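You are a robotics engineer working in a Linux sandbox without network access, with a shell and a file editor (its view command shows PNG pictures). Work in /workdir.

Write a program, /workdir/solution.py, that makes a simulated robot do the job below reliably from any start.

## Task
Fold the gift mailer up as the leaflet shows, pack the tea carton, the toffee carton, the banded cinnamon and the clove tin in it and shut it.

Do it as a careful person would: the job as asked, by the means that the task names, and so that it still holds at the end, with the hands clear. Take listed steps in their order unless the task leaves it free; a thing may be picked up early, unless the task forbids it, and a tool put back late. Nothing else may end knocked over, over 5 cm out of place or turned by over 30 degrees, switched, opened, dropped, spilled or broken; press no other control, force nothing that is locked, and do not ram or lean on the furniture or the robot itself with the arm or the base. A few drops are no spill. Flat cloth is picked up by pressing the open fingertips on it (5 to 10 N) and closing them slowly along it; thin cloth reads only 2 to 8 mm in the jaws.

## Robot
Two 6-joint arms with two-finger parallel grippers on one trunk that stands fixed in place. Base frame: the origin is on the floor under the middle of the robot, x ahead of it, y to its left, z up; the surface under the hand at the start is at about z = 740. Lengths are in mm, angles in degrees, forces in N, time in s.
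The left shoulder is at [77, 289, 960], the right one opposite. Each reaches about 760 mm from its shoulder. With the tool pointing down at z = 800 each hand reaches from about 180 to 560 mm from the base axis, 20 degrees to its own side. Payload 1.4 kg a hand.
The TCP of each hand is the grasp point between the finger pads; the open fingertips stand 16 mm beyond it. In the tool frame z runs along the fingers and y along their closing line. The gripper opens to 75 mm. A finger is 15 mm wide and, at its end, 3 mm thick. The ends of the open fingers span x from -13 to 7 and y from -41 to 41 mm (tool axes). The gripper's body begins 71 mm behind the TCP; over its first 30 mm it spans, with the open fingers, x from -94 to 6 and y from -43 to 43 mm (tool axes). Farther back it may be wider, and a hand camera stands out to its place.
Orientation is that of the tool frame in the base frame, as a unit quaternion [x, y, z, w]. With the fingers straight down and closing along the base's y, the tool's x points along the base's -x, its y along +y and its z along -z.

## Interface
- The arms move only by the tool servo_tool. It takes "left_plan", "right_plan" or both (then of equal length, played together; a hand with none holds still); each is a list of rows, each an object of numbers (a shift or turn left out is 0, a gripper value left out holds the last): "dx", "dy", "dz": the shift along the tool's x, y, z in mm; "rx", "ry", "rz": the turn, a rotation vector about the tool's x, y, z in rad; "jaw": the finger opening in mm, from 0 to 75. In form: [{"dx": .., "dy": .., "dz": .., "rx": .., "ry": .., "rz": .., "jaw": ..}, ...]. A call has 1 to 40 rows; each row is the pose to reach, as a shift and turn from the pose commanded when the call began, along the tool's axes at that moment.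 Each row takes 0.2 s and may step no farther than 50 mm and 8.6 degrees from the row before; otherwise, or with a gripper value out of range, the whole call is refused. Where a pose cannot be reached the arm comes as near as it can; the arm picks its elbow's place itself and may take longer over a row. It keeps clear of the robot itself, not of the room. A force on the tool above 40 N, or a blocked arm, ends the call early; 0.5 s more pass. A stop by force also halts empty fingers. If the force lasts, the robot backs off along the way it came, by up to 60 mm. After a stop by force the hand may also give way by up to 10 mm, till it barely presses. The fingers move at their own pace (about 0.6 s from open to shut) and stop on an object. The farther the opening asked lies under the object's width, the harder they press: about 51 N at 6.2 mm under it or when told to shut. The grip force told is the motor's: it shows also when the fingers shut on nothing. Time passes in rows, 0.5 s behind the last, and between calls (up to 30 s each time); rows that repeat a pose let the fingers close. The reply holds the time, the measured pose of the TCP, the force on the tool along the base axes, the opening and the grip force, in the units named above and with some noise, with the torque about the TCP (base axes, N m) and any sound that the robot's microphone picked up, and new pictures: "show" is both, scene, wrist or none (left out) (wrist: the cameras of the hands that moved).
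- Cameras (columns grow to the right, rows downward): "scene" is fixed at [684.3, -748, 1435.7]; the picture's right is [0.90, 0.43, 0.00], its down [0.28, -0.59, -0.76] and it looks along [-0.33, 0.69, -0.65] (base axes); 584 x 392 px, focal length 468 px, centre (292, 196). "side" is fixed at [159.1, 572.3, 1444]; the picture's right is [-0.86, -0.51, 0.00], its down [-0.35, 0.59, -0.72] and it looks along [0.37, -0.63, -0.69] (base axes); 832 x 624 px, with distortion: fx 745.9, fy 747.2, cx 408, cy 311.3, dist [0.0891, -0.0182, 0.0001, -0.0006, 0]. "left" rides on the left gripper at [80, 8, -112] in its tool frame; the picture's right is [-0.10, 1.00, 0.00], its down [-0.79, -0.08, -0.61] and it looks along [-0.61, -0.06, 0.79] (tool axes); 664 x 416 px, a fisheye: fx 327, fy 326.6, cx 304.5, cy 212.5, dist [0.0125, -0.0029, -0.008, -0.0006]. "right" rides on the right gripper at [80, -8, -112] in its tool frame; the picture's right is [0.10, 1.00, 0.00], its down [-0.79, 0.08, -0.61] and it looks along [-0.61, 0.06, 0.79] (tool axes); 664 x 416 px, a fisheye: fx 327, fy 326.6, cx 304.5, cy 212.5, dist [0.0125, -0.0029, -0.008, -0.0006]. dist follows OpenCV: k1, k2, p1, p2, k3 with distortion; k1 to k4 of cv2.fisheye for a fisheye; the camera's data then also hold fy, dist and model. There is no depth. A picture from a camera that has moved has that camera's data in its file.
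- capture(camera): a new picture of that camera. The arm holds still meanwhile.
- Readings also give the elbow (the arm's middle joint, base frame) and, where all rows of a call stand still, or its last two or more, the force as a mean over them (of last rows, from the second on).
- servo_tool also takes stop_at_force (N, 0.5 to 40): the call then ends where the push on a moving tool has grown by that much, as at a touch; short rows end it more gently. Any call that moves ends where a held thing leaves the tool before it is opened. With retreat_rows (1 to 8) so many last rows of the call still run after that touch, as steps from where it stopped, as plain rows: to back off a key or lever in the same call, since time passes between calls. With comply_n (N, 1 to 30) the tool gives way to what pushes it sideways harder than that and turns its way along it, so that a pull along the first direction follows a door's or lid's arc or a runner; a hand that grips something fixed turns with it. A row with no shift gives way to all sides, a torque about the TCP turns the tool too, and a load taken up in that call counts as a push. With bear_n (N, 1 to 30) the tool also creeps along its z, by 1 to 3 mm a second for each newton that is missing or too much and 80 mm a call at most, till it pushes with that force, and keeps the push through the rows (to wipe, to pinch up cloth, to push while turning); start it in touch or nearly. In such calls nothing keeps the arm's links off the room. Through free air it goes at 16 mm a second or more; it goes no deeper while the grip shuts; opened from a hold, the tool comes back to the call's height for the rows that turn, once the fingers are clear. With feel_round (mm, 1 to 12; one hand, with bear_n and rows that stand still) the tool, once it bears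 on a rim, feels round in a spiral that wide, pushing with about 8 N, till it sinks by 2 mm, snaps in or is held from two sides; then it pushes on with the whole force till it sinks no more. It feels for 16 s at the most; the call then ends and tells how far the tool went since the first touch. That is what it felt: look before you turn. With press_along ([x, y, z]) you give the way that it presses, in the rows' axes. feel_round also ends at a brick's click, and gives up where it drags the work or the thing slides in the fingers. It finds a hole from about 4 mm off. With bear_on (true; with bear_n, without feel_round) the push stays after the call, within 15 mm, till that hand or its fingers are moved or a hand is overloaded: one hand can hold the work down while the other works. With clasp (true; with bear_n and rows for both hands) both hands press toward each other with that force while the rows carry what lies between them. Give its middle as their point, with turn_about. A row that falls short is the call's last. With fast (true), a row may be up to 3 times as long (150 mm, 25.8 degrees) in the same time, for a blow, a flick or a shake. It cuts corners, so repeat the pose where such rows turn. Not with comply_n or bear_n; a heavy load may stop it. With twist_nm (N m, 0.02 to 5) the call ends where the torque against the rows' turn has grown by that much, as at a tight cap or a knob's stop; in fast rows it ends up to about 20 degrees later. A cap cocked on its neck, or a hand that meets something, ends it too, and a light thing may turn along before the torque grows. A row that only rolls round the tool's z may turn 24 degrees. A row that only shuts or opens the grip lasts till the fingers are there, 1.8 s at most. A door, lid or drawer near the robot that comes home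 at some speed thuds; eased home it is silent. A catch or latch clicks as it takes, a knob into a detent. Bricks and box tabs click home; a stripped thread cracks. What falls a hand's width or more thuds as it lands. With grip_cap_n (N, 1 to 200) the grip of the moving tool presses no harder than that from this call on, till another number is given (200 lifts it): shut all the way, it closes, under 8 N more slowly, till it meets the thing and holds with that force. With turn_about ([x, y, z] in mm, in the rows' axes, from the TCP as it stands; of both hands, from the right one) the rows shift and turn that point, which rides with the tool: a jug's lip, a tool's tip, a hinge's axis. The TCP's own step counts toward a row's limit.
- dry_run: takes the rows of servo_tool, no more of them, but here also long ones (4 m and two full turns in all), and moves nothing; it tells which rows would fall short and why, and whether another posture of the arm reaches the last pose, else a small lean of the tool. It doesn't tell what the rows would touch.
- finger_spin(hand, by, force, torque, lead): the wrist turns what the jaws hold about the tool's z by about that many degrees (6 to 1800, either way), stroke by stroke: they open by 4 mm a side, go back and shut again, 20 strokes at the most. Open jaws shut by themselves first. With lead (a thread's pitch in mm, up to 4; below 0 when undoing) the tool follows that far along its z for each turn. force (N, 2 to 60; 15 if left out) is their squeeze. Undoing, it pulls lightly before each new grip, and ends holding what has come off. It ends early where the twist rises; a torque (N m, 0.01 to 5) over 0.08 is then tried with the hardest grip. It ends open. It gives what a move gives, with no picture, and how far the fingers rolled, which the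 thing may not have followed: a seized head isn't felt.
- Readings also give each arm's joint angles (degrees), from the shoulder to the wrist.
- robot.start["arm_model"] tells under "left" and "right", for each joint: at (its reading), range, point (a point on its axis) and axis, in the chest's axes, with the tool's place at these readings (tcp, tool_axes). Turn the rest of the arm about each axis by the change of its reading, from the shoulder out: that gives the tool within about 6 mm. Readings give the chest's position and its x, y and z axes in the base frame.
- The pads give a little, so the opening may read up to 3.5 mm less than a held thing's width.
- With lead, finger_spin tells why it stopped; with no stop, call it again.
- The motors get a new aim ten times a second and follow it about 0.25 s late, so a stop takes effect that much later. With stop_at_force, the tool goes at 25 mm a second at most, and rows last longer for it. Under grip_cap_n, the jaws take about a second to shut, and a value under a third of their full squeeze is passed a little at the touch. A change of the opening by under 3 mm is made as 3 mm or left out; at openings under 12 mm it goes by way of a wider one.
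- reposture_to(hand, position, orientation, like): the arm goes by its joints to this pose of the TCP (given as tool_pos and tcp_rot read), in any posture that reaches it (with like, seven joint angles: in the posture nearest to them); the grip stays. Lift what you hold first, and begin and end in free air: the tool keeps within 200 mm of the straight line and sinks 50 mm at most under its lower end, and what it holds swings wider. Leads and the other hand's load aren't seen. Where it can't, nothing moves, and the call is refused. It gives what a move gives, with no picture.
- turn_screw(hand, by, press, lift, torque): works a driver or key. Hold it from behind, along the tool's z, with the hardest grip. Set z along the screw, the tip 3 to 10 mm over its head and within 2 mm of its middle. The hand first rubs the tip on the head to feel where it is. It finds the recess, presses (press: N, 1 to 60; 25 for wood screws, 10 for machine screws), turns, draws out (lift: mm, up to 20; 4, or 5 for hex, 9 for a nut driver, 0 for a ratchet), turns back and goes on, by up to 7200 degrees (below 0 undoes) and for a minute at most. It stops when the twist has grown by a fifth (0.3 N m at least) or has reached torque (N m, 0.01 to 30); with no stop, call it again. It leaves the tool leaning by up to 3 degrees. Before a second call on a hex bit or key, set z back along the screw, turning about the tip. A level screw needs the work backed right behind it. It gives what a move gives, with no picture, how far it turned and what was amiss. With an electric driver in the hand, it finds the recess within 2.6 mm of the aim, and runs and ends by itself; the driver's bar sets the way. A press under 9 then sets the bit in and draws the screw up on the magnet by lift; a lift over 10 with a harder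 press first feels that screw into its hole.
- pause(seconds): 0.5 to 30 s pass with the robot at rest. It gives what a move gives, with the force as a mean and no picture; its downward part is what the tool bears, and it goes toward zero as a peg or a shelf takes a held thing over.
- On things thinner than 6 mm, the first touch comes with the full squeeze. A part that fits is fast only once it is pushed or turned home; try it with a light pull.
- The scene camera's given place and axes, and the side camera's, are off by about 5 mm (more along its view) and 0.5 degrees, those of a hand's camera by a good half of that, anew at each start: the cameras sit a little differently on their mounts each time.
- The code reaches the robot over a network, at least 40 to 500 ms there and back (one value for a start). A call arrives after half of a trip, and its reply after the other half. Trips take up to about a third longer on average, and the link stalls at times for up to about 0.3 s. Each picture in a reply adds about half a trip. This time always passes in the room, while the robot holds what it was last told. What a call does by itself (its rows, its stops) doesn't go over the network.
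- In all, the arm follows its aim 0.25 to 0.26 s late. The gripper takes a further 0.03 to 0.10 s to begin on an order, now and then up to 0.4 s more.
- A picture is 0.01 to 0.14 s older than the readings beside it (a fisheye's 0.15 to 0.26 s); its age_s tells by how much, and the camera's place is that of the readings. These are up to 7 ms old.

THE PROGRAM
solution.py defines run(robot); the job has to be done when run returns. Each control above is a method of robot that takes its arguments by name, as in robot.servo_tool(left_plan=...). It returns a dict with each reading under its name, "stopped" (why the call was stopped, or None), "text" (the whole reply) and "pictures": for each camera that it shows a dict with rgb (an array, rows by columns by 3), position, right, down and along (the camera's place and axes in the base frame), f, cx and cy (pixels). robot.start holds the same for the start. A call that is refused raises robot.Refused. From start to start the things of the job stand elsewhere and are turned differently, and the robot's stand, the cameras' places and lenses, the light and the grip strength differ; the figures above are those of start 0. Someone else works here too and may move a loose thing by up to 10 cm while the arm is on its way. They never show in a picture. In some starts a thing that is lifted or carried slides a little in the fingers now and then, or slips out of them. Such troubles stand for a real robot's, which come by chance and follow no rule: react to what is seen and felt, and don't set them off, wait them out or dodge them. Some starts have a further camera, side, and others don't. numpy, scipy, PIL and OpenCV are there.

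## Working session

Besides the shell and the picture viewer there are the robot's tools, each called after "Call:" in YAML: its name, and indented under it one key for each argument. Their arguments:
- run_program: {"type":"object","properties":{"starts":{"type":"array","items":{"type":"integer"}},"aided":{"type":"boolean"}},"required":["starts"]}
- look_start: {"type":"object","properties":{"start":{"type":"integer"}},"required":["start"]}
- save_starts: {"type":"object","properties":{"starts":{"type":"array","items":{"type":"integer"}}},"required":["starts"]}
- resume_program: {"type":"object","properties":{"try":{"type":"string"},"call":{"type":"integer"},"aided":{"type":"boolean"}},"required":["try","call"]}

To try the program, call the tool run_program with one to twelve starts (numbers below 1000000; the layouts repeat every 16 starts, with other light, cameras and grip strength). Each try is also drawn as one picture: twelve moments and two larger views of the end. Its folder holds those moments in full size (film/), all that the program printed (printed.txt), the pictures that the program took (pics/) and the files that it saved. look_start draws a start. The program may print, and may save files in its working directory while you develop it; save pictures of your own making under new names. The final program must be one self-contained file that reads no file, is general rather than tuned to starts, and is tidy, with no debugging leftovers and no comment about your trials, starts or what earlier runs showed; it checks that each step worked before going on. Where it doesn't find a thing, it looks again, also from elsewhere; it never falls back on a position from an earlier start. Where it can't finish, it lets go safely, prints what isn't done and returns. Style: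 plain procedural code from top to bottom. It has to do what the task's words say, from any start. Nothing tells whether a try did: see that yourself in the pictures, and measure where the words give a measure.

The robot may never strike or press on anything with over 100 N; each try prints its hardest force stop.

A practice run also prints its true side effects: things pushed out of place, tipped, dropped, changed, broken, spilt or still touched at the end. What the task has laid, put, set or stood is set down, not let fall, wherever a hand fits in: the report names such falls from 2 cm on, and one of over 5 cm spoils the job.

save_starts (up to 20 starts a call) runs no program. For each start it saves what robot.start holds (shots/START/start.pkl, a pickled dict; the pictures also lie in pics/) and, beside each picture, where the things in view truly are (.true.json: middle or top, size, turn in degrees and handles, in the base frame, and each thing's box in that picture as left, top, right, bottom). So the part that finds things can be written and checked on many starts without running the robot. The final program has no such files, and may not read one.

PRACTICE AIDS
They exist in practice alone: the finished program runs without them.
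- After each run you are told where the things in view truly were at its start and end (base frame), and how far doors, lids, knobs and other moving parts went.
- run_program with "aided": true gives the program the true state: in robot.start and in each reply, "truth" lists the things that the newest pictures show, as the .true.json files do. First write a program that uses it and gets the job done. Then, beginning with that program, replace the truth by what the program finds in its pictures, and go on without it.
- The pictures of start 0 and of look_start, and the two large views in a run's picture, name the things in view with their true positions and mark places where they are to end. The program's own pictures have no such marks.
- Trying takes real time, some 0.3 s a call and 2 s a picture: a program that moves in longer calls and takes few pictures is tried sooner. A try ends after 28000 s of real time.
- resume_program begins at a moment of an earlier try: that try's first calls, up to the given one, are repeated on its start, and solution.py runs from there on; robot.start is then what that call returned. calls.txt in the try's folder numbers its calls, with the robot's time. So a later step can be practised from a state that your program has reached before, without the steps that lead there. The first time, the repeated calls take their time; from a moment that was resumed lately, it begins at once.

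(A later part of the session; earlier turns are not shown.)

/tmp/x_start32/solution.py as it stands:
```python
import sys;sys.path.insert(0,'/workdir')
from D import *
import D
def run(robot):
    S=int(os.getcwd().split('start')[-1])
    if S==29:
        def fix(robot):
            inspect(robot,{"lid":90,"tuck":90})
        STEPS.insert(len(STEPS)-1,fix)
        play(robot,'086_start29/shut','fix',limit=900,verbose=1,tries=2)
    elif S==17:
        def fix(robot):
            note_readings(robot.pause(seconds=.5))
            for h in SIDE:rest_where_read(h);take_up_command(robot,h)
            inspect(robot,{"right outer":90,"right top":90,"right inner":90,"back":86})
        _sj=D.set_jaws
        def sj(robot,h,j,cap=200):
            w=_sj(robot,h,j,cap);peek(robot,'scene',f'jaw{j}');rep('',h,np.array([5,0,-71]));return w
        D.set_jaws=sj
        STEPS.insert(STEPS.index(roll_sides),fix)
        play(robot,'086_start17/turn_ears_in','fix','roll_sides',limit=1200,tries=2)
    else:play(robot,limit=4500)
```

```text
truly, parts that move: gift mailer front wall turns from 90 (shut) to 0 (open) degrees: 0 at the start, 0 to 140.3 on the way, 89.2 at the end; gift mailer right inner wall turns from 90 (shut) to 0 (open) degrees: 0 at the start, 0 to 109.7 on the way, 90.7 at the end; gift mailer left front ear turns from 90 (shut) to 0 (open) degrees: -0 at the start, -11.1 to 155.3 on the way, 89.5 at the end; gift mailer right wall top turns from 90 (shut) to 0 (open) degrees: 0 at the start, 0 to 98.6 on the way, 88.7 at the end; gift mailer right outer wall turns from 90 (shut) to 0 (open) degrees: -0 at the start, -0.2 to 90.4 on the way, 89.6 at the end; gift mailer right back ear turns from 90 (shut) to 0 (open) degrees: 0 at the start, -36.6 to 148.1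 on the way, 89.5 at the end; gift mailer right front ear turns from 90 (shut) to 0 (open) degrees: -0 at the start, -11.1 to 155.5 on the way, 89.5 at the end; gift mailer left outer wall turns from 90 (shut) to 0 (open) degrees: -0 at the start, -1.2 to 90.5 on the way, 89.6 at the end
done

start 115: the program ran to its end; ended at 1422 s after 590 calls; force stops 0; side effects: none; picture: runs/100_start115/film.png
truly, at the start (base frame, mm): gift mailer middle [444.0, -171.0, 741.0], turned -156.0 degrees; tea carton middle [413.0, 346.0, 750.0], turned 39.0 degrees; gift mailer inside top [445.0, -175.0, 743.0], turned -156.0 degrees; toffee carton middle [295.0, 170.0, 749.0], turned 19.0 degrees; banded cinnamon middle [297.0, -472.0, 749.0], turned 49.0 degrees; clove tin middle [294.0, -359.0, 749.0], turned 86.0 degrees; gift mailer right outer wall middle [321.0, -227.0, 741.0], turned to -0.0 degrees (shut 90.0, open 0.0); gift mailer right front ear middle [294.0, -143.0, 741.0], turned to -0.0 degrees (shut 90.0, open 0.0); gift mailer right wall top middle [289.0, -241.0, 741.0], turned to 0.0 degrees (shut 90.0, open 0.0); gift mailer right inner wall middle [257.0, -255.0, 741.0], turned to 0.0 degrees (shut 90.0, open 0.0); gift mailer front wall middle [408.0, -91.0, 741.0], turned to 0.0 degrees (shut 90.0, open 0.0); gift mailer right back ear middle [365.0, -302.0, 741.0], turned to 0.0 degrees (shut 90.0, open 0.0); gift mailer back wall middle [480.0, -252.0, 741.0], turned to -0.0 degrees (shut 90.0, open 0.0); gift mailer right lid wing middle [410.0, -378.0, 741.0], turned to 0.0 degrees (shut 90.0, open 0.0); gift mailer left front ear middle [523.0, -41.0, 741.0], turned to -0.0 degrees (shut 90.0, open 0.0); gift mailer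 lid middle [515.0, -331.0, 741.0], turned to -0.0 degrees (shut 90.0, open 0.0)
truly, at the end (base frame, mm): gift mailer middle [384.0, -2.0, 741.0], turned -91.0 degrees; tea carton middle [390.0, -8.0, 753.0], turned -1.0 degrees; gift mailer inside top [388.0, -2.0, 743.0], turned -91.0 degrees; toffee carton middle [388.0, 53.0, 752.0], turned -1.0 degrees; banded cinnamon middle [379.0, -62.0, 752.0], turned 0.0 degrees; clove tin middle [399.0, -9.0, 772.0], turned 170.0 degrees; gift mailer right wall top middle [382.0, -102.0, 805.0], turned to 87.1 degrees (shut 90.0, open 0.0); gift mailer left wall top middle [386.0, 98.0, 805.0], turned to 87.1 degrees (shut 90.0, open 0.0); gift mailer right outer wall middle [382.0, -105.0, 773.0], turned to 89.6 degrees (shut 90.0, open 0.0); gift mailer right front ear middle [351.0, -101.0, 772.0], turned to 89.5 degrees (shut 90.0, open 0.0); gift mailer right lid wing middle [383.0, -92.0, 780.0], turned to 94.6 degrees (shut 90.0, open 0.0); gift mailer right inner wall middle [382.0, -98.0, 774.0], turned to 92.2 degrees (shut 90.0, open 0.0); gift mailer left outer wall middle [386.0, 102.0, 773.0], turned to 89.6 degrees (shut 90.0, open 0.0); gift mailer left lid wing middle [387.0, 89.0, 780.0], turned to 92.4 degrees (shut 90.0, open 0.0); gift mailer left inner wall middle [386.0, 95.0, 774.0], turned to 92.3 degrees (shut 90.0, open 0.0); gift mailer right back ear middle [413.0, -102.0, 771.0], turned to 89.5 degrees (shut 90.0, open 0.0)
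truly, parts that move: gift mailer right outer wall turns from 90 (shut) to 0 (open) degrees: -0 at the start, -0.2 to 90.4 on the way, 89.6 at the end; gift mailer right front ear turns from 90 (shut) to 0 (open) degrees: -0 at the start, -9.5 to 155.6 on the way, 89.5 at the end; gift mailer right wall top turns from 90 (shut) to 0 (open) degrees: 0 at the start, 0 to 98.1 on the way, 87.1 at the end; gift mailer right inner wall turns from 90 (shut) to 0 (open) degrees: 0 at the start, 0 to 107.5 on the way, 92.2 at the end; gift mailer front wall turns from 90 (shut) to 0 (open) degrees: 0 at the start, 0 to 139.5 on the way, 89.4 at the end; gift mailer right back ear turns from 90 (shut) to 0 (open) degrees: 0 at the start, -35.9 to 146.4 on the way, 89.5 at the end; gift mailer back wall turns from 90 (shut) to 0 (open) degrees: -0 at the start, -0.1 to 150.2 on the way, 90.9 at the end; gift mailer right lid wing turns from 90 (shut) to 0 (open) degrees: 0 at the start, 0 to 158.7 on the way, 94.6 at the end
trouble: the right fingers missed the card
trouble: the fingers slipped off the right inner wall
done

start 117: the program ran to its end; ended at 1339 s after 531 calls; force stops 0; side effects: none; picture: runs/100_start117/film.png
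truly, at the start (base frame, mm): gift mailer middle [356.0, -14.0, 741.0], turned -59.0 degrees; tea carton middle [345.0, 368.0, 750.0], turned -62.0 degrees; gift mailer inside top [359.0, -12.0, 743.0], turned -59.0 degrees; toffee carton middle [510.0, 261.0, 749.0], turned 28.0 degrees; banded cinnamon middle [490.0, -255.0, 749.0], turned 65.0 degrees; clove tin middle [661.0, -160.0, 749.0], turned -55.0 degrees; gift mailer right front ear middle [345.0, -166.0, 741.0], turned to -0.0 degrees (shut 90.0, open 0.0); gift mailer left outer wall middle [287.0, 102.0, 741.0], turned to -0.0 degrees (shut 90.0, open 0.0); gift mailer left wall top middle [269.0, 132.0, 741.0], turned to 0.0 degrees (shut 90.0, open 0.0); gift mailer left back ear middle [367.0, 137.0, 741.0], turned to 0.0 degrees (shut 90.0, open 0.0); gift mailer left inner wall middle [252.0, 161.0, 741.0], turned to 0.0 degrees (shut 90.0, open 0.0); gift mailer right outer wall middle [425.0, -130.0, 741.0], turned to -0.0 degrees (shut 90.0, open 0.0); gift mailer right wall top middle [443.0, -160.0, 741.0], turned to 0.0 degrees (shut 90.0, open 0.0); gift mailer right inner wall middle [460.0, -190.0, 741.0], turned to 0.0 degrees (shut 90.0, open 0.0); gift mailer left front ear middle [218.0, 49.0, 741.0], turned to -0.0 degrees (shut 90.0, open 0.0); gift mailer front wall middle [281.0, -59.0, 741.0], turned to 0.0 degrees (shut 90.0, open 0.0)
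truly, at the end (base frame, mm): gift mailer middle [384.0, -12.0, 741.0], turned -85.0 degrees; tea carton middle [390.0, -19.0, 753.0], turned 5.0 degrees; toffee carton middle [384.0, 42.0, 752.0], turned 5.0 degrees; gift mailer right wall top middle [393.0, -112.0, 805.0], turned to 85.0 degrees (shut 90.0, open 0.0); gift mailer left wall top middle [374.0, 88.0, 805.0], turned to 83.5 degrees (shut 90.0, open 0.0); gift mailer right front ear middle [361.0, -115.0, 772.0], turned to 89.5 degrees (shut 90.0, open 0.0); gift mailer right outer wall middle [393.0, -115.0, 773.0], turned to 89.6 degrees (shut 90.0, open 0.0); gift mailer left outer wall middle [374.0, 91.0, 773.0], turned to 89.6 degrees (shut 90.0, open 0.0); gift mailer right lid wing middle [393.0, -102.0, 779.0], turned to 93.6 degrees (shut 90.0, open 0.0); gift mailer right inner wall middle [393.0, -108.0, 774.0], turned to 94.4 degrees (shut 90.0, open 0.0); gift mailer left lid wing middle [376.0, 78.0, 779.0], turned to 93.8 degrees (shut 90.0, open 0.0); gift mailer left inner wall middle [375.0, 84.0, 774.0], turned to 95.8 degrees (shut 90.0, open 0.0); gift mailer left front ear middle [343.0, 84.0, 772.0], turned to 89.5 degrees (shut 90.0, open 0.0); gift mailer left back ear middle [405.0, 90.0, 771.0], turned to 89.5 degrees (shut 90.0, open 0.0); gift mailer right back ear middle [424.0, -109.0, 771.0], turned to 89.5 degrees (shut 90.0, open 0.0); gift mailer lid middle [384.0, -12.0, 802.0], turned to 91.2 degrees (shut 90.0, open 0.0)
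truly, parts that move: gift mailer right front ear turns from 90 (shut) to 0 (open) degrees: -0 at the start, -9.9 to 155.6 on the way, 89.5 at the end; gift mailer left outer wall turns from 90 (shut) to 0 (open) degrees: -0 at the start, -0.5 to 90.4 on the way, 89.6 at the end; gift mailer left wall top turns from 90 (shut) to 0 (open) degrees: 0 at the start, -5.4 to 98.8 on the way, 83.5 at the end; gift mailer left back ear turns from 90 (shut) to 0 (open) degrees: 0 at the start, -17.2 to 147.5 on the way, 89.5 at the end; gift mailer left inner wall turns from 90 (shut) to 0 (open) degrees: 0 at the start, 0 to 108.6 on the way, 95.8 at the end; gift mailer right outer wall turns from 90 (shut) to 0 (open) degrees: -0 at the start, -0.1 to 90.4 on the way, 89.6 at the end; gift mailer right wall top turns from 90 (shut) to 0 (open) degrees: 0 at the start, -0.7 to 97.1 on the way, 85 at the end; gift mailer right inner wall turns from 90 (shut) to 0 (open) degrees: 0 at the start, 0 to 108.3 on the way, 94.4 at the end
done

start 118: the program ran to its end; ended at 1416 s after 592 calls; force stops 7, the hardest at 40 N; side effects: none; picture: runs/100_start118/film.png
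truly, at the start (base frame, mm): gift mailer middle [573.0, -241.0, 741.0], turned 106.0 degrees; tea carton middle [610.0, 124.0, 750.0], turned 88.0 degrees; gift mailer inside top [569.0, -242.0, 743.0], turned 106.0 degrees; toffee carton middle [339.0, 155.0, 749.0], turned -32.0 degrees; banded cinnamon middle [322.0, -471.0, 749.0], turned 111.0 degrees; clove tin middle [409.0, -537.0, 749.0], turned 78.0 degrees; gift mailer tuck flap middle [325.0, -310.0, 741.0], turned to -0.0 degrees (shut 90.0, open 0.0); gift mailer lid middle [405.0, -288.0, 741.0], turned to -0.0 degrees (shut 90.0, open 0.0); gift mailer left lid wing middle [435.0, -399.0, 741.0], turned to 0.0 degrees (shut 90.0, open 0.0); gift mailer back wall middle [488.0, -265.0, 741.0], turned to -0.0 degrees (shut 90.0, open 0.0); gift mailer right lid wing middle [374.0, -177.0, 741.0], turned to 0.0 degrees (shut 90.0, open 0.0); gift mailer left back ear middle [523.0, -385.0, 741.0], turned to 0.0 degrees (shut 90.0, open 0.0); gift mailer right back ear middle [456.0, -144.0, 741.0], turned to 0.0 degrees (shut 90.0, open 0.0); gift mailer right inner wall middle [518.0, -44.0, 741.0], turned to 0.0 degrees (shut 90.0, open 0.0); gift mailer left outer wall middle [609.0, -371.0, 741.0], turned to -0.0 degrees (shut 90.0, open 0.0); gift mailer right wall top middle [527.0, -78.0, 741.0], turned to 0.0 degrees (shut 90.0, open 0.0)
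truly, at the end (base frame, mm): gift mailer middle [396.0, -9.0, 741.0], turned -93.0 degrees; tea carton middle [499.0, 384.0, 750.0], turned -180.0 degrees; gift mailer inside top [400.0, -9.0, 743.0], turned -93.0 degrees; toffee carton middle [365.0, 386.0, 749.0], turned 0.0 degrees; banded cinnamon middle [360.0, -639.0, 749.0], turned 179.0 degrees; clove tin middle [409.0, -537.0, 749.0], turned 78.0 degrees; gift mailer right lid wing middle [447.0, -127.0, 860.0], turned to 0.2 degrees (shut 90.0, open 0.0); gift mailer left inner wall middle [403.0, 128.0, 819.0], turned to 68.9 degrees (shut 90.0, open 0.0); gift mailer left wall top middle [403.0, 141.0, 789.0], turned to 2.9 degrees (shut 90.0, open 0.0); gift mailer left lid wing middle [458.0, 104.0, 860.0], turned to 1.3 degrees (shut 90.0, open 0.0); gift mailer right wall top middle [391.0, -109.0, 805.0], turned to 86.1 degrees (shut 90.0, open 0.0); gift mailer right front ear middle [360.0, -107.0, 771.0], turned to 89.5 degrees (shut 90.0, open 0.0); gift mailer right outer wall middle [391.0, -112.0, 773.0], turned to 89.6 degrees (shut 90.0, open 0.0); gift mailer left outer wall middle [402.0, 116.0, 764.0], turned to 45.9 degrees (shut 90.0, open 0.0); gift mailer right inner wall middle [391.0, -105.0, 774.0], turned to 93.2 degrees (shut 90.0, open 0.0); gift mailer right back ear middle [422.0, -110.0, 771.0], turned to 89.5 degrees (shut 90.0, open 0.0)
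truly, parts that move: gift mailer tuck flap turns from 90 (shut) to 0 (open) degrees: -0 at the start, -0 to -0 on the way, 0 at the end; gift mailer lid turns from 90 (shut) to 0 (open) degrees: -0 at the start, -1.4 to 8.7 on the way, -1.3 at the end; gift mailer left lid wing turns from 90 (shut) to 0 (open) degrees: 0 at the start, 0 to 1.3 on the way, 1.3 at the end; gift mailer back wall turns from 90 (shut) to 0 (open) degrees: -0 at the start, -0.1 to 152.2 on the way, 90.4 at the end; gift mailer right lid wing turns from 90 (shut) to 0 (open) degrees: 0 at the start, 0 to 0.4 on the way, 0.2 at the end; gift mailer left back ear turns from 90 (shut) to 0 (open) degrees: 0 at the start, -20.4 to 159.6 on the way, 95.7 at the end; gift mailer right back ear turns from 90 (shut) to 0 (open) degrees: 0 at the start, -43 to 146.8 on the way, 89.5 at the end; gift mailer right inner wall turns from 90 (shut) to 0 (open) degrees: 0 at the start, 0 to 107.3 on the way, 93.2 at the end
trouble: a move ended early (stopped in row 9 (left hand): the force on the tool passed its limit at 40 N (the readings are from after the stop); the commanded pose is now the measured one)
trouble: a move ended early (stopped in row 9 (left hand): the force on the tool passed its limit at 40 N (the readings are from after the stop); the commanded pose is now the measured one)
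trouble: the left side does not go down between the walls
trouble: could not fold: left outer, left top, left inner
not done: roll sides, pack goods, turn wings in, turn tuck in, shut

start 119: the program ran to its end; ended at 1459 s after 586 calls; force stops 0; side effects: none; picture: runs/100_start119/film.png
truly, at the start (base frame, mm): gift mailer middle [339.0, 65.0, 741.0], turned -71.0 degrees; tea carton middle [547.0, 317.0, 750.0], turned -1.0 degrees; gift mailer inside top [343.0, 67.0, 743.0], turned -71.0 degrees; toffee carton middle [419.0, 434.0, 749.0], turned -57.0 degrees; banded cinnamon middle [393.0, -352.0, 749.0], turned -138.0 degrees; clove tin middle [589.0, -178.0, 749.0], turned 63.0 degrees; gift mailer right front ear middle [297.0, -81.0, 741.0], turned to -0.0 degrees (shut 90.0, open 0.0); gift mailer left back ear middle [381.0, 212.0, 741.0], turned to 0.0 degrees (shut 90.0, open 0.0); gift mailer left outer wall middle [295.0, 193.0, 741.0], turned to -0.0 degrees (shut 90.0, open 0.0); gift mailer left wall top middle [284.0, 226.0, 741.0], turned to 0.0 degrees (shut 90.0, open 0.0); gift mailer right wall top middle [394.0, -95.0, 741.0], turned to 0.0 degrees (shut 90.0, open 0.0); gift mailer right outer wall middle [383.0, -62.0, 741.0], turned to -0.0 degrees (shut 90.0, open 0.0); gift mailer right inner wall middle [405.0, -128.0, 741.0], turned to 0.0 degrees (shut 90.0, open 0.0); gift mailer left inner wall middle [273.0, 259.0, 741.0], turned to 0.0 degrees (shut 90.0, open 0.0); gift mailer left lid wing middle [467.0, 231.0, 741.0], turned to 0.0 degrees (shut 90.0, open 0.0); gift mailer back wall middle [422.0, 94.0, 741.0], turned to -0.0 degrees (shut 90.0, open 0.0)
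truly, at the end (base frame, mm): gift mailer middle [415.0, -54.0, 741.0], turned -94.0 degrees; tea carton middle [401.0, -74.0, 753.0], turned -2.0 degrees; gift mailer inside top [419.0, -54.0, 743.0], turned -94.0 degrees; toffee carton middle [398.0, -30.0, 752.0], turned -3.0 degrees; banded cinnamon middle [402.0, -111.0, 752.0], turned 178.0 degrees; clove tin middle [407.0, -135.0, 766.0], turned 169.0 degrees; gift mailer right wall top middle [409.0, -154.0, 805.0], turned to 82.4 degrees (shut 90.0, open 0.0); gift mailer right lid wing middle [406.0, -146.0, 791.0], turned to 88.8 degrees (shut 90.0, open 0.0); gift mailer right front ear middle [377.0, -152.0, 772.0], turned to 89.5 degrees (shut 90.0, open 0.0); gift mailer right outer wall middle [408.0, -157.0, 773.0], turned to 89.6 degrees (shut 90.0, open 0.0); gift mailer right inner wall middle [409.0, -150.0, 774.0], turned to 96.8 degrees (shut 90.0, open 0.0); gift mailer right back ear middle [439.0, -156.0, 771.0], turned to 89.5 degrees (shut 90.0, open 0.0); gift mailer lid middle [416.0, -54.0, 813.0], turned to 79.4 degrees (shut 90.0, open 0.0); gift mailer tuck flap middle [362.0, -50.0, 794.0], turned to 98.6 degrees (shut 90.0, open 0.0); gift mailer left wall top middle [422.0, 46.0, 805.0], turned to 88.0 degrees (shut 90.0, open 0.0); gift mailer front wall middle [359.0, -50.0, 773.0], turned to 89.5 degrees (shut 90.0, open 0.0)
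truly, parts that move: gift mailer right front ear turns from 90 (shut) to 0 (open) degrees: -0 at the start, -10.1 to 155.8 on the way, 89.5 at the end; gift mailer left back ear turns from 90 (shut) to 0 (open) degrees: 0 at the start, -17.7 to 149.6 on the way, 89.5 at the end; gift mailer left outer wall turns from 90 (shut) to 0 (open) degrees: -0 at the start, -1.4 to 90.5 on the way, 89.6 at the end; gift mailer left wall top turns from 90 (shut) to 0 (open) degrees: 0 at the start, -5.3 to 99 on the way, 88 at the end; gift mailer right wall top turns from 90 (shut) to 0 (open) degrees: 0 at the start, -0.1 to 97.4 on the way, 82.4 at the end; gift mailer right outer wall turns from 90 (shut) to 0 (open) degrees: -0 at the start, -0.2 to 90.4 on the way, 89.6 at the end; gift mailer right inner wall turns from 90 (shut) to 0 (open) degrees: 0 at the start, 0 to 109.7 on the way, 96.8 at the end; gift mailer left inner wall turns from 90 (shut) to 0 (open) degrees: 0 at the start, -0.1 to 109 on the way, 91.3 at the end
trouble: a move ended early (stopped in row 5 (right hand): the arm was blocked; the commanded pose is now the measured one)
trouble: could not fold: lid, tuck
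not done: shut

start 120: the program ran to its end; ended at 1360 s after 546 calls; force stops 0; side effects: none; picture: runs/100_start120/film.png
truly, at the start (base frame, mm): gift mailer middle [328.0, -11.0, 741.0], turned -110.0 degrees; tea carton middle [238.0, 322.0, 750.0], turned 132.0 degrees; gift mailer inside top [331.0, -12.0, 743.0], turned -110.0 degrees; toffee carton middle [463.0, 426.0, 749.0], turned 165.0 degrees; banded cinnamon middle [317.0, -309.0, 749.0], turned 25.0 degrees; clove tin middle [328.0, -389.0, 749.0], turned -161.0 degrees; gift mailer right back ear middle [367.0, -158.0, 741.0], turned to 0.0 degrees (shut 90.0, open 0.0); gift mailer left front ear middle [289.0, 136.0, 741.0], turned to -0.0 degrees (shut 90.0, open 0.0); gift mailer left outer wall middle [374.0, 116.0, 741.0], turned to -0.0 degrees (shut 90.0, open 0.0); gift mailer left wall top middle [385.0, 149.0, 741.0], turned to 0.0 degrees (shut 90.0, open 0.0); gift mailer right outer wall middle [282.0, -138.0, 741.0], turned to -0.0 degrees (shut 90.0, open 0.0); gift mailer right wall top middle [270.0, -171.0, 741.0], turned to 0.0 degrees (shut 90.0, open 0.0); gift mailer right lid wing middle [453.0, -179.0, 741.0], turned to 0.0 degrees (shut 90.0, open 0.0); gift mailer left inner wall middle [397.0, 181.0, 741.0], turned to 0.0 degrees (shut 90.0, open 0.0); gift mailer right inner wall middle [258.0, -203.0, 741.0], turned to 0.0 degrees (shut 90.0, open 0.0); gift mailer front wall middle [245.0, 19.0, 741.0], turned to 0.0 degrees (shut 90.0, open 0.0)
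truly, at the end (base frame, mm): gift mailer middle [400.0, -7.0, 741.0], turned -89.0 degrees; tea carton middle [399.0, -17.0, 753.0], turned -178.0 degrees; gift mailer inside top [404.0, -7.0, 743.0], turned -89.0 degrees; toffee carton middle [400.0, 48.0, 752.0], turned -179.0 degrees; banded cinnamon middle [410.0, -69.0, 752.0], turned 1.0 degrees; clove tin middle [418.0, -16.0, 772.0], turned -77.0 degrees; gift mailer right wall top middle [401.0, -107.0, 805.0], turned to 86.0 degrees (shut 90.0, open 0.0); gift mailer left wall top middle [399.0, 93.0, 804.0], turned to 92.7 degrees (shut 90.0, open 0.0); gift mailer right outer wall middle [401.0, -111.0, 773.0], turned to 89.6 degrees (shut 90.0, open 0.0); gift mailer right front ear middle [369.0, -108.0, 772.0], turned to 89.5 degrees (shut 90.0, open 0.0); gift mailer right lid wing middle [402.0, -99.0, 779.0], turned to 91.1 degrees (shut 90.0, open 0.0); gift mailer right inner wall middle [401.0, -104.0, 774.0], turned to 93.3 degrees (shut 90.0, open 0.0); gift mailer left outer wall middle [399.0, 96.0, 773.0], turned to 89.6 degrees (shut 90.0, open 0.0); gift mailer left front ear middle [368.0, 93.0, 772.0], turned to 89.5 degrees (shut 90.0, open 0.0); gift mailer left lid wing middle [400.0, 84.0, 780.0], turned to 93.2 degrees (shut 90.0, open 0.0); gift mailer left inner wall middle [399.0, 89.0, 773.0], turned to 86.6 degrees (shut 90.0, open 0.0)
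truly, parts that move: gift mailer right back ear turns from 90 (shut) to 0 (open) degrees: 0 at the start, -41.2 to 147.1 on the way, 89.5 at the end; gift mailer left front ear turns from 90 (shut) to 0 (open) degrees: -0 at the start, -13.5 to 155.8 on the way, 89.5 at the end; gift mailer left outer wall turns from 90 (shut) to 0 (open) degrees: -0 at the start, -0.4 to 90.5 on the way, 89.6 at the end; gift mailer left wall top turns from 90 (shut) to 0 (open) degrees: 0 at the start, -5.5 to 98.1 on the way, 92.7 at the end; gift mailer right outer wall turns from 90 (shut) to 0 (open) degrees: -0 at the start, -0.1 to 90.5 on the way, 89.6 at the end; gift mailer right wall top turns from 90 (shut) to 0 (open) degrees: 0 at the start, 0 to 98.8 on the way, 86 at the end; gift mailer right lid wing turns from 90 (shut) to 0 (open) degrees: 0 at the start, 0 to 153.1 on the way, 91.1 at the end; gift mailer left inner wall turns from 90 (shut) to 0 (open) degrees: 0 at the start, -0.1 to 107.2 on the way, 86.6 at the end
trouble: the fingers slipped off the front wall
done

start 122: the program ran to its end; ended at 1424 s after 613 calls; force stops 1, the hardest at 40 N; side effects: none; picture: runs/100_start122/film.png
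truly, at the start (base frame, mm): gift mailer middle [492.0, -68.0, 741.0], turned 83.0 degrees; tea carton middle [439.0, 275.0, 750.0], turned -55.0 degrees; gift mailer inside top [489.0, -68.0, 743.0], turned 83.0 degrees; toffee carton middle [566.0, 339.0, 749.0], turned 73.0 degrees; banded cinnamon middle [360.0, -338.0, 749.0], turned 104.0 degrees; clove tin middle [532.0, -465.0, 749.0], turned -7.0 degrees; gift mailer left lid wing middle [304.0, -160.0, 741.0], turned to 0.0 degrees (shut 90.0, open 0.0); gift mailer left back ear middle [391.0, -181.0, 741.0], turned to 0.0 degrees (shut 90.0, open 0.0); gift mailer left wall top middle [471.0, -237.0, 741.0], turned to 0.0 degrees (shut 90.0, open 0.0); gift mailer left outer wall middle [475.0, -202.0, 741.0], turned to -0.0 degrees (shut 90.0, open 0.0); gift mailer left inner wall middle [467.0, -271.0, 741.0], turned to 0.0 degrees (shut 90.0, open 0.0); gift mailer lid middle [319.0, -46.0, 741.0], turned to -0.0 degrees (shut 90.0, open 0.0); gift mailer back wall middle [405.0, -57.0, 741.0], turned to -0.0 degrees (shut 90.0, open 0.0); gift mailer tuck flap middle [237.0, -36.0, 741.0], turned to -0.0 degrees (shut 90.0, open 0.0); gift mailer left front ear middle [563.0, -203.0, 741.0], turned to -0.0 degrees (shut 90.0, open 0.0); gift mailer front wall middle [580.0, -79.0, 741.0], turned to 0.0 degrees (shut 90.0, open 0.0)
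truly, at the end (base frame, mm): gift mailer middle [387.0, 1.0, 741.0], turned -91.0 degrees; tea carton middle [397.0, -4.0, 753.0], turned -1.0 degrees; gift mailer inside top [391.0, 1.0, 743.0], turned -91.0 degrees; banded cinnamon middle [393.0, -62.0, 752.0], turned -179.0 degrees; clove tin middle [400.0, -7.0, 772.0], turned -4.0 degrees; gift mailer right wall top middle [386.0, -100.0, 805.0], turned to 83.8 degrees (shut 90.0, open 0.0); gift mailer left wall top middle [388.0, 101.0, 805.0], turned to 84.3 degrees (shut 90.0, open 0.0); gift mailer right outer wall middle [386.0, -103.0, 773.0], turned to 89.6 degrees (shut 90.0, open 0.0); gift mailer right front ear middle [354.0, -99.0, 772.0], turned to 89.5 degrees (shut 90.0, open 0.0); gift mailer right lid wing middle [387.0, -90.0, 780.0], turned to 94.6 degrees (shut 90.0, open 0.0); gift mailer left front ear middle [357.0, 101.0, 772.0], turned to 89.5 degrees (shut 90.0, open 0.0); gift mailer left outer wall middle [388.0, 104.0, 773.0], turned to 89.6 degrees (shut 90.0, open 0.0); gift mailer left lid wing middle [389.0, 93.0, 780.0], turned to 89.0 degrees (shut 90.0, open 0.0); gift mailer right inner wall middle [386.0, -96.0, 774.0], turned to 95.5 degrees (shut 90.0, open 0.0); gift mailer left inner wall middle [388.0, 97.0, 774.0], turned to 95.0 degrees (shut 90.0, open 0.0); gift mailer right back ear middle [417.0, -100.0, 771.0], turned to 89.5 degrees (shut 90.0, open 0.0)
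truly, parts that move: gift mailer left lid wing turns from 90 (shut) to 0 (open) degrees: 0 at the start, 0 to 159.2 on the way, 89 at the end; gift mailer left back ear turns from 90 (shut) to 0 (open) degrees: 0 at the start, -13.7 to 136.9 on the way, 89.5 at the end; gift mailer left wall top turns from 90 (shut) to 0 (open) degrees: 0 at the start, -5.2 to 97.9 on the way, 84.3 at the end; gift mailer left outer wall turns from 90 (shut) to 0 (open) degrees: -0 at the start, -0.8 to 90.5 on the way, 89.6 at the end; gift mailer left inner wall turns from 90 (shut) to 0 (open) degrees: 0 at the start, -0.1 to 109.7 on the way, 95 at the end; gift mailer lid turns from 90 (shut) to 0 (open) degrees: -0 at the start, -2.3 to 91.3 on the way, 90.6 at the end; gift mailer back wall turns from 90 (shut) to 0 (open) degrees: -0 at the start, -0.1 to 148.8 on the way, 91.1 at the end; gift mailer tuck flap turns from 90 (shut) to 0 (open) degrees: -0 at the start, -0.6 to 135.4 on the way, 89 at the end
done

start 124: the program ran to its end; ended at 1446 s after 552 calls; force stops 0; side effects: none; picture: runs/100_start124/film.png
truly, at the start (base frame, mm): gift mailer middle [465.0, 66.0, 741.0], turned -108.0 degrees; tea carton middle [321.0, 214.0, 750.0], turned 174.0 degrees; gift mailer inside top [469.0, 65.0, 743.0], turned -108.0 degrees; toffee carton middle [457.0, 351.0, 749.0], turned -58.0 degrees; banded cinnamon middle [714.0, -328.0, 749.0], turned 122.0 degrees; clove tin middle [404.0, -321.0, 749.0], turned -129.0 degrees; gift mailer right front ear middle [345.0, -26.0, 741.0], turned to -0.0 degrees (shut 90.0, open 0.0); gift mailer right inner wall middle [403.0, -128.0, 741.0], turned to 0.0 degrees (shut 90.0, open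 0.0); gift mailer right wall top middle [414.0, -95.0, 741.0], turned to 0.0 degrees (shut 90.0, open 0.0); gift mailer right outer wall middle [424.0, -62.0, 741.0], turned to -0.0 degrees (shut 90.0, open 0.0); gift mailer right back ear middle [510.0, -79.0, 741.0], turned to 0.0 degrees (shut 90.0, open 0.0); gift mailer front wall middle [382.0, 93.0, 741.0], turned to 0.0 degrees (shut 90.0, open 0.0); gift mailer left front ear middle [421.0, 212.0, 741.0], turned to -0.0 degrees (shut 90.0, open 0.0); gift mailer back wall middle [549.0, 40.0, 741.0], turned to -0.0 degrees (shut 90.0, open 0.0); gift mailer left outer wall middle [506.0, 195.0, 741.0], turned to -0.0 degrees (shut 90.0, open 0.0); gift mailer right lid wing middle [597.0, -96.0, 741.0], turned to 0.0 degrees (shut 90.0, open 0.0)
truly, at the end (base frame, mm): gift mailer middle [392.0, -1.0, 741.0], turned -84.0 degrees; tea carton middle [401.0, -6.0, 753.0], turned -174.0 degrees; gift mailer inside top [396.0, 0.0, 743.0], turned -84.0 degrees; toffee carton middle [393.0, 57.0, 752.0], turned 6.0 degrees; banded cinnamon middle [406.0, -61.0, 752.0], turned -171.0 degrees; clove tin middle [408.0, -6.0, 772.0], turned 131.0 degrees; gift mailer right wall top middle [401.0, -100.0, 805.0], turned to 86.2 degrees (shut 90.0, open 0.0); gift mailer left wall top middle [382.0, 99.0, 805.0], turned to 89.7 degrees (shut 90.0, open 0.0); gift mailer right front ear middle [370.0, -103.0, 772.0], turned to 89.5 degrees (shut 90.0, open 0.0); gift mailer right outer wall middle [402.0, -104.0, 773.0], turned to 89.6 degrees (shut 90.0, open 0.0); gift mailer right lid wing middle [401.0, -90.0, 779.0], turned to 95.1 degrees (shut 90.0, open 0.0); gift mailer right inner wall middle [401.0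, -97.0, 774.0], turned to 93.1 degrees (shut 90.0, open 0.0); gift mailer left outer wall middle [382.0, 102.0, 773.0], turned to 89.6 degrees (shut 90.0, open 0.0); gift mailer left lid wing middle [384.0, 89.0, 779.0], turned to 95.5 degrees (shut 90.0, open 0.0); gift mailer left inner wall middle [382.0, 95.0, 774.0], turned to 89.7 degrees (shut 90.0, open 0.0); gift mailer left front ear middle [350.0, 96.0, 772.0], turned to 89.5 degrees (shut 90.0, open 0.0)
truly, parts that move: gift mailer right front ear turns from 90 (shut) to 0 (open) degrees: -0 at the start, -12.6 to 155.6 on the way, 89.5 at the end; gift mailer right inner wall turns from 90 (shut) to 0 (open) degrees: 0 at the start, -0.1 to 111.9 on the way, 93.1 at the end; gift mailer right wall top turns from 90 (shut) to 0 (open) degrees: 0 at the start, -0.9 to 98.7 on the way, 86.2 at the end; gift mailer right outer wall turns from 90 (shut) to 0 (open) degrees: -0 at the start, -0.1 to 90.5 on the way, 89.6 at the end; gift mailer right back ear turns from 90 (shut) to 0 (open) degrees: 0 at the start, -32.8 to 143.5 on the way, 89.5 at the end; gift mailer front wall turns from 90 (shut) to 0 (open) degrees: 0 at the start, 0 to 141 on the way, 89.3 at the end; gift mailer left front ear turns from 90 (shut) to 0 (open) degrees: -0 at the start, -12.6 to 154.8 on the way, 89.5 at the end; gift mailer back wall turns from 90 (shut) to 0 (open) degrees: -0 at the start, -0.1 to 149.4 on the way, 91.2 at the end
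trouble: the fingers slipped off the right inner wall
done
```

```bash
cd /workdir; cmp solution.py /tmp/built_2001.py; ls -d runs/100_*; python - <<'EOF'
import cv2,glob,numpy as np
ims=[]
for d in sorted(glob.glob('/workdir/runs/100_*')):
    im=cv2.imread(d+'/film.png')[400:600,960:1280]
    im=cv2.resize(im,(480,300));cv2.putText(im,d[-3:],(400,25),0,0.8,(0,255,255),2);ims.append(im)
while len(ims)%4:ims.append(0*ims[0])
cv2.imwrite('/tmp/g.png',np.vstack([np.hstack(ims[i:i+4]) for i in range(0,len(ims),4)]))
EOF
```

```text
runs/100_start112
runs/100_start113
runs/100_start114
runs/100_start115
runs/100_start117
runs/100_start118
runs/100_start119
runs/100_start120
runs/100_start122
runs/100_start124
```

View /tmp/g.png

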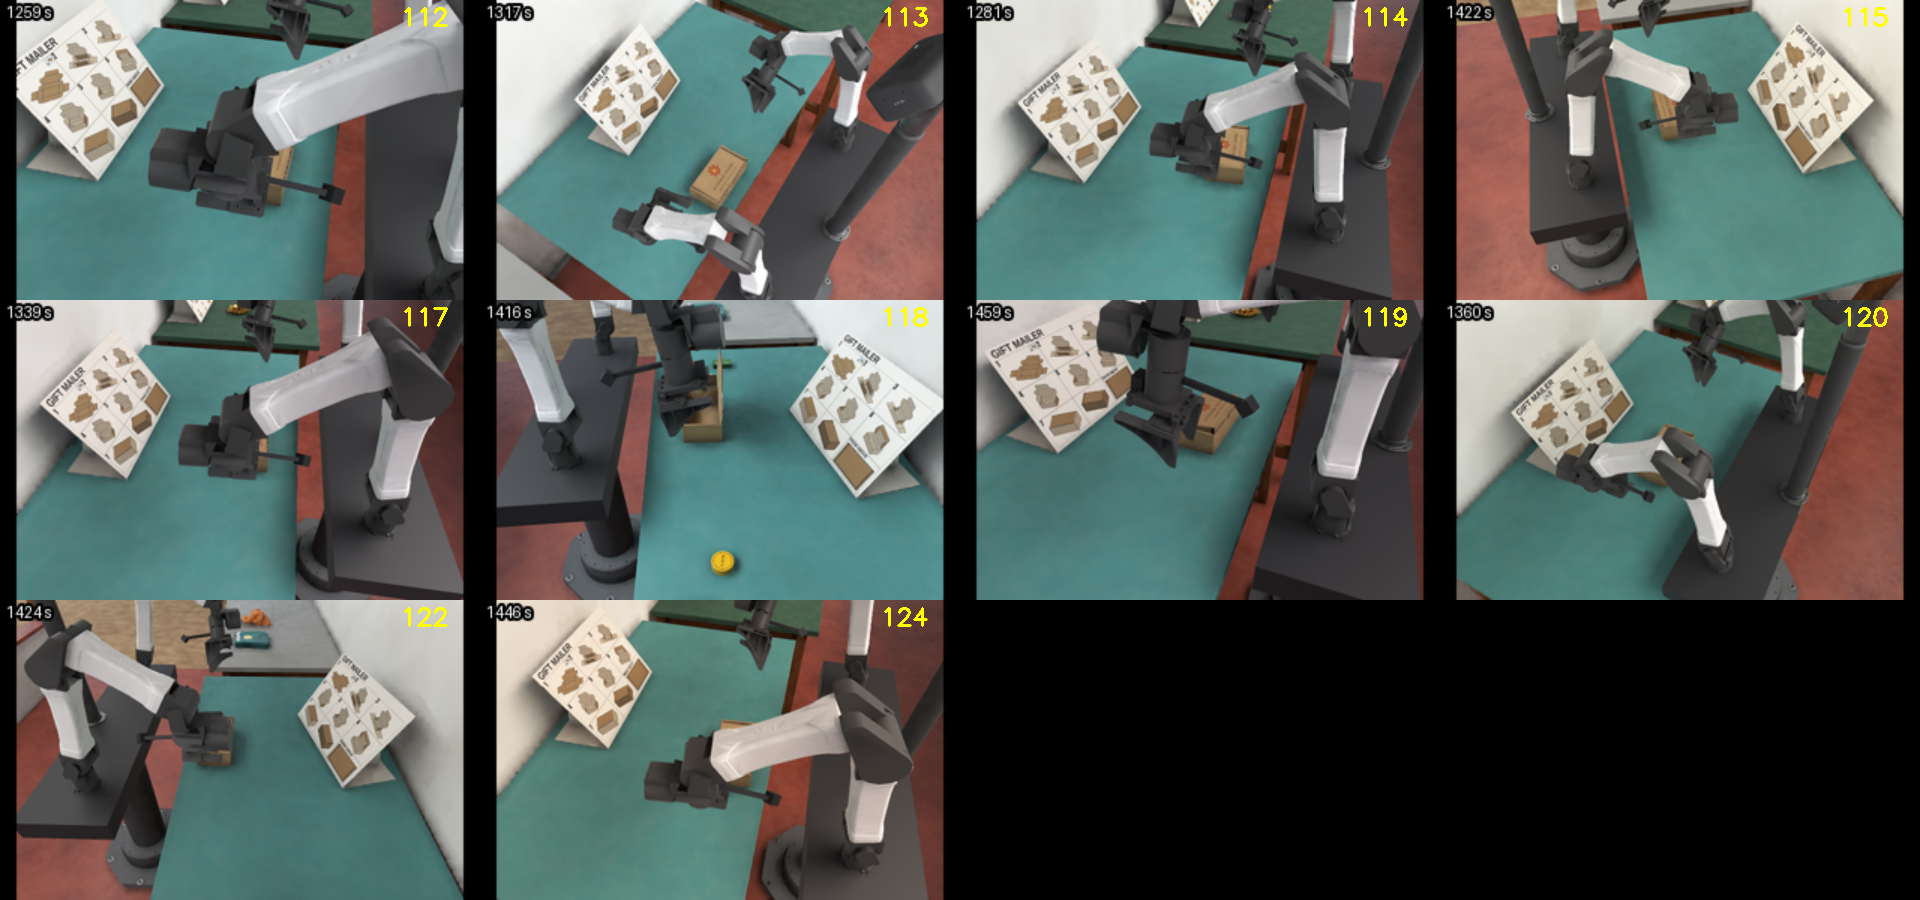

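```bash
cd /workdir; python - <<'EOF'
import cv2,glob,numpy as np
ims=[]
for s in (112,113,114,115,117,118,119,120,122,124):
    d=f'/workdir/runs/100_start{s}'
    row=[cv2.imread(sorted(glob.glob(f'{d}/pics/*_{h}.png'))[-1])[0:260,150:500] for h in('left','right')]
    im=np.hstack(row);cv2.putText(im,str(s),(10,250),0,0.9,(0,255,255),2);ims.append(im)
while len(ims)%3:ims.append(0*ims[0])
cv2.imwrite('/tmp/h.png',np.vstack([np.hstack(ims[i:i+3]) for i in range(0,len(ims),3)]))
EOF
cmp solution.py runs/100_start124/solution.py && echo same; grep -nE "open\(|import|truth|pickle" solution.py
```

```text
same
6:import re
7:from contextlib import suppress
8:from copy import deepcopy
9:from itertools import cycle, product, takewhile
11:import cv2
12:import numpy as np
13:from scipy.ndimage import (binary_opening, distance_transform_edt, gaussian_filter,
15:from scipy.spatial.transform import Rotation
```

View /tmp/h.png

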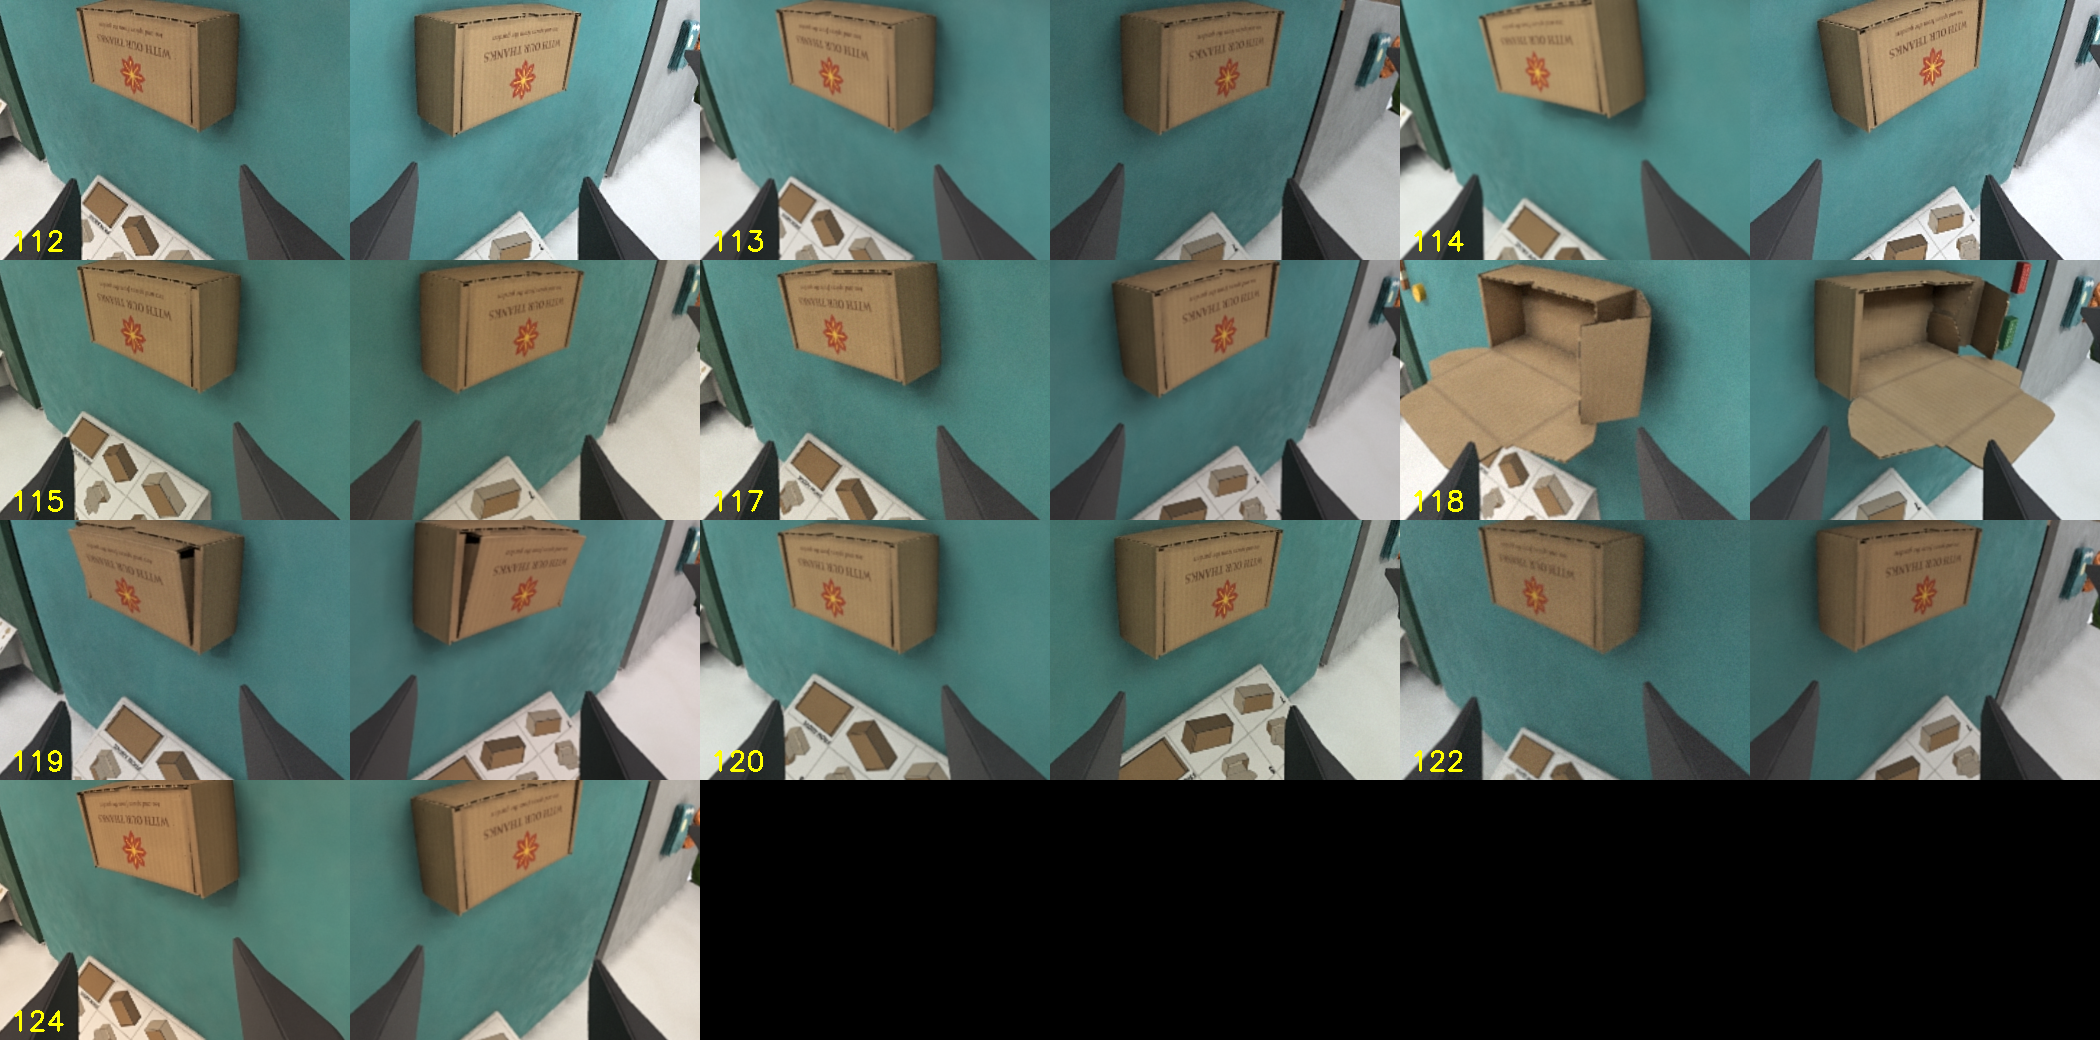

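```bash
cd /workdir; python - <<'EOF'
import cv2,glob,numpy as np
rows=[]
for s in (117,122):
    d=f'/workdir/runs/100_start{s}'
    L=sorted(glob.glob(f'{d}/pics/*_left.png'));R=sorted(glob.glob(f'{d}/pics/*_right.png'))
    row=[cv2.resize(cv2.imread(f)[0:220,170:470],(450,330)) for f in (L[-2],R[-3],L[-5],R[-7])]
    im=np.hstack(row);cv2.putText(im,str(s),(10,320),0,0.9,(0,255,255),2);rows.append(im)
cv2.imwrite('/tmp/h.png',np.vstack(rows))
EOF
```

```text
(no output)
```

View /tmp/h.png

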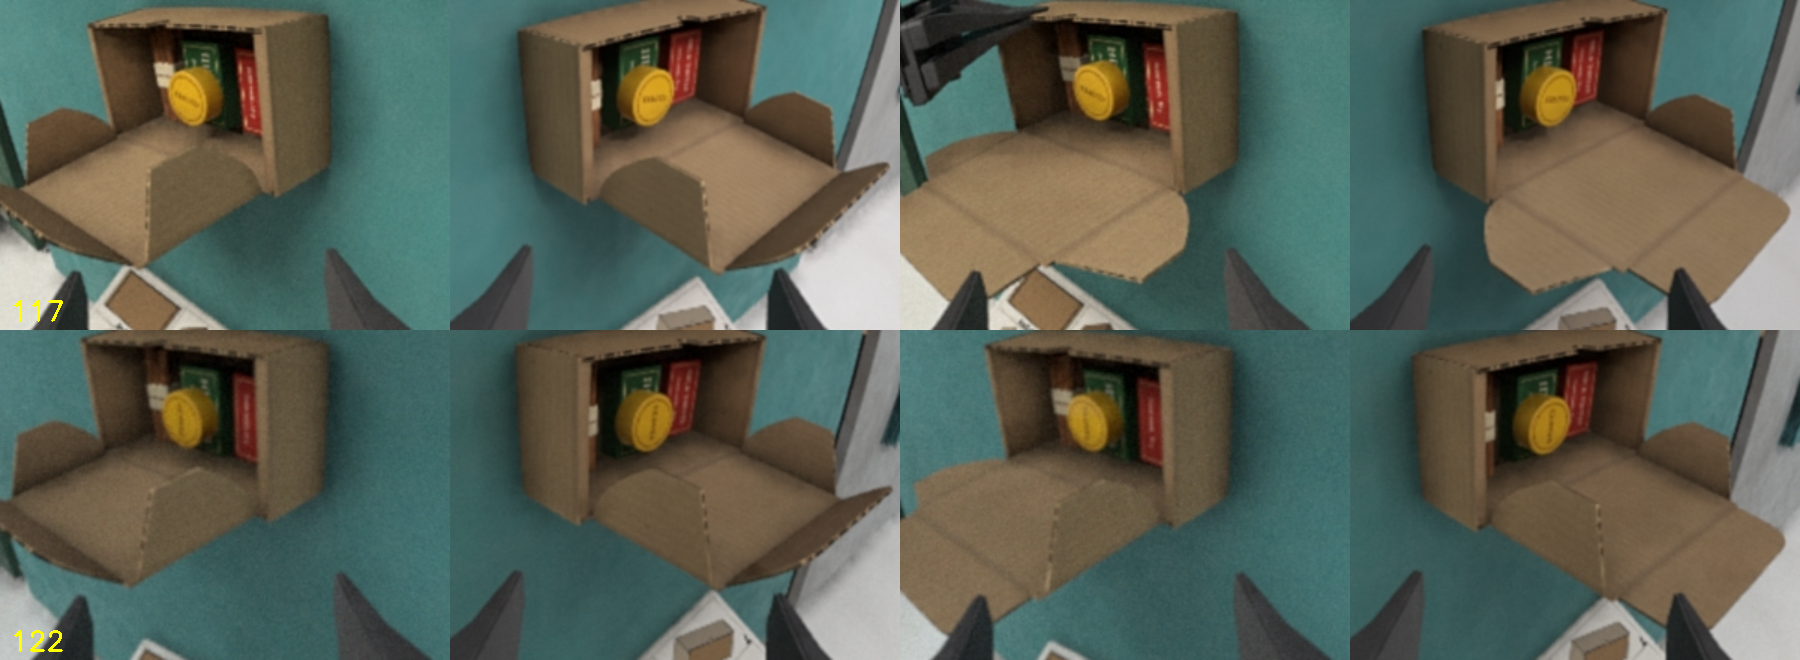

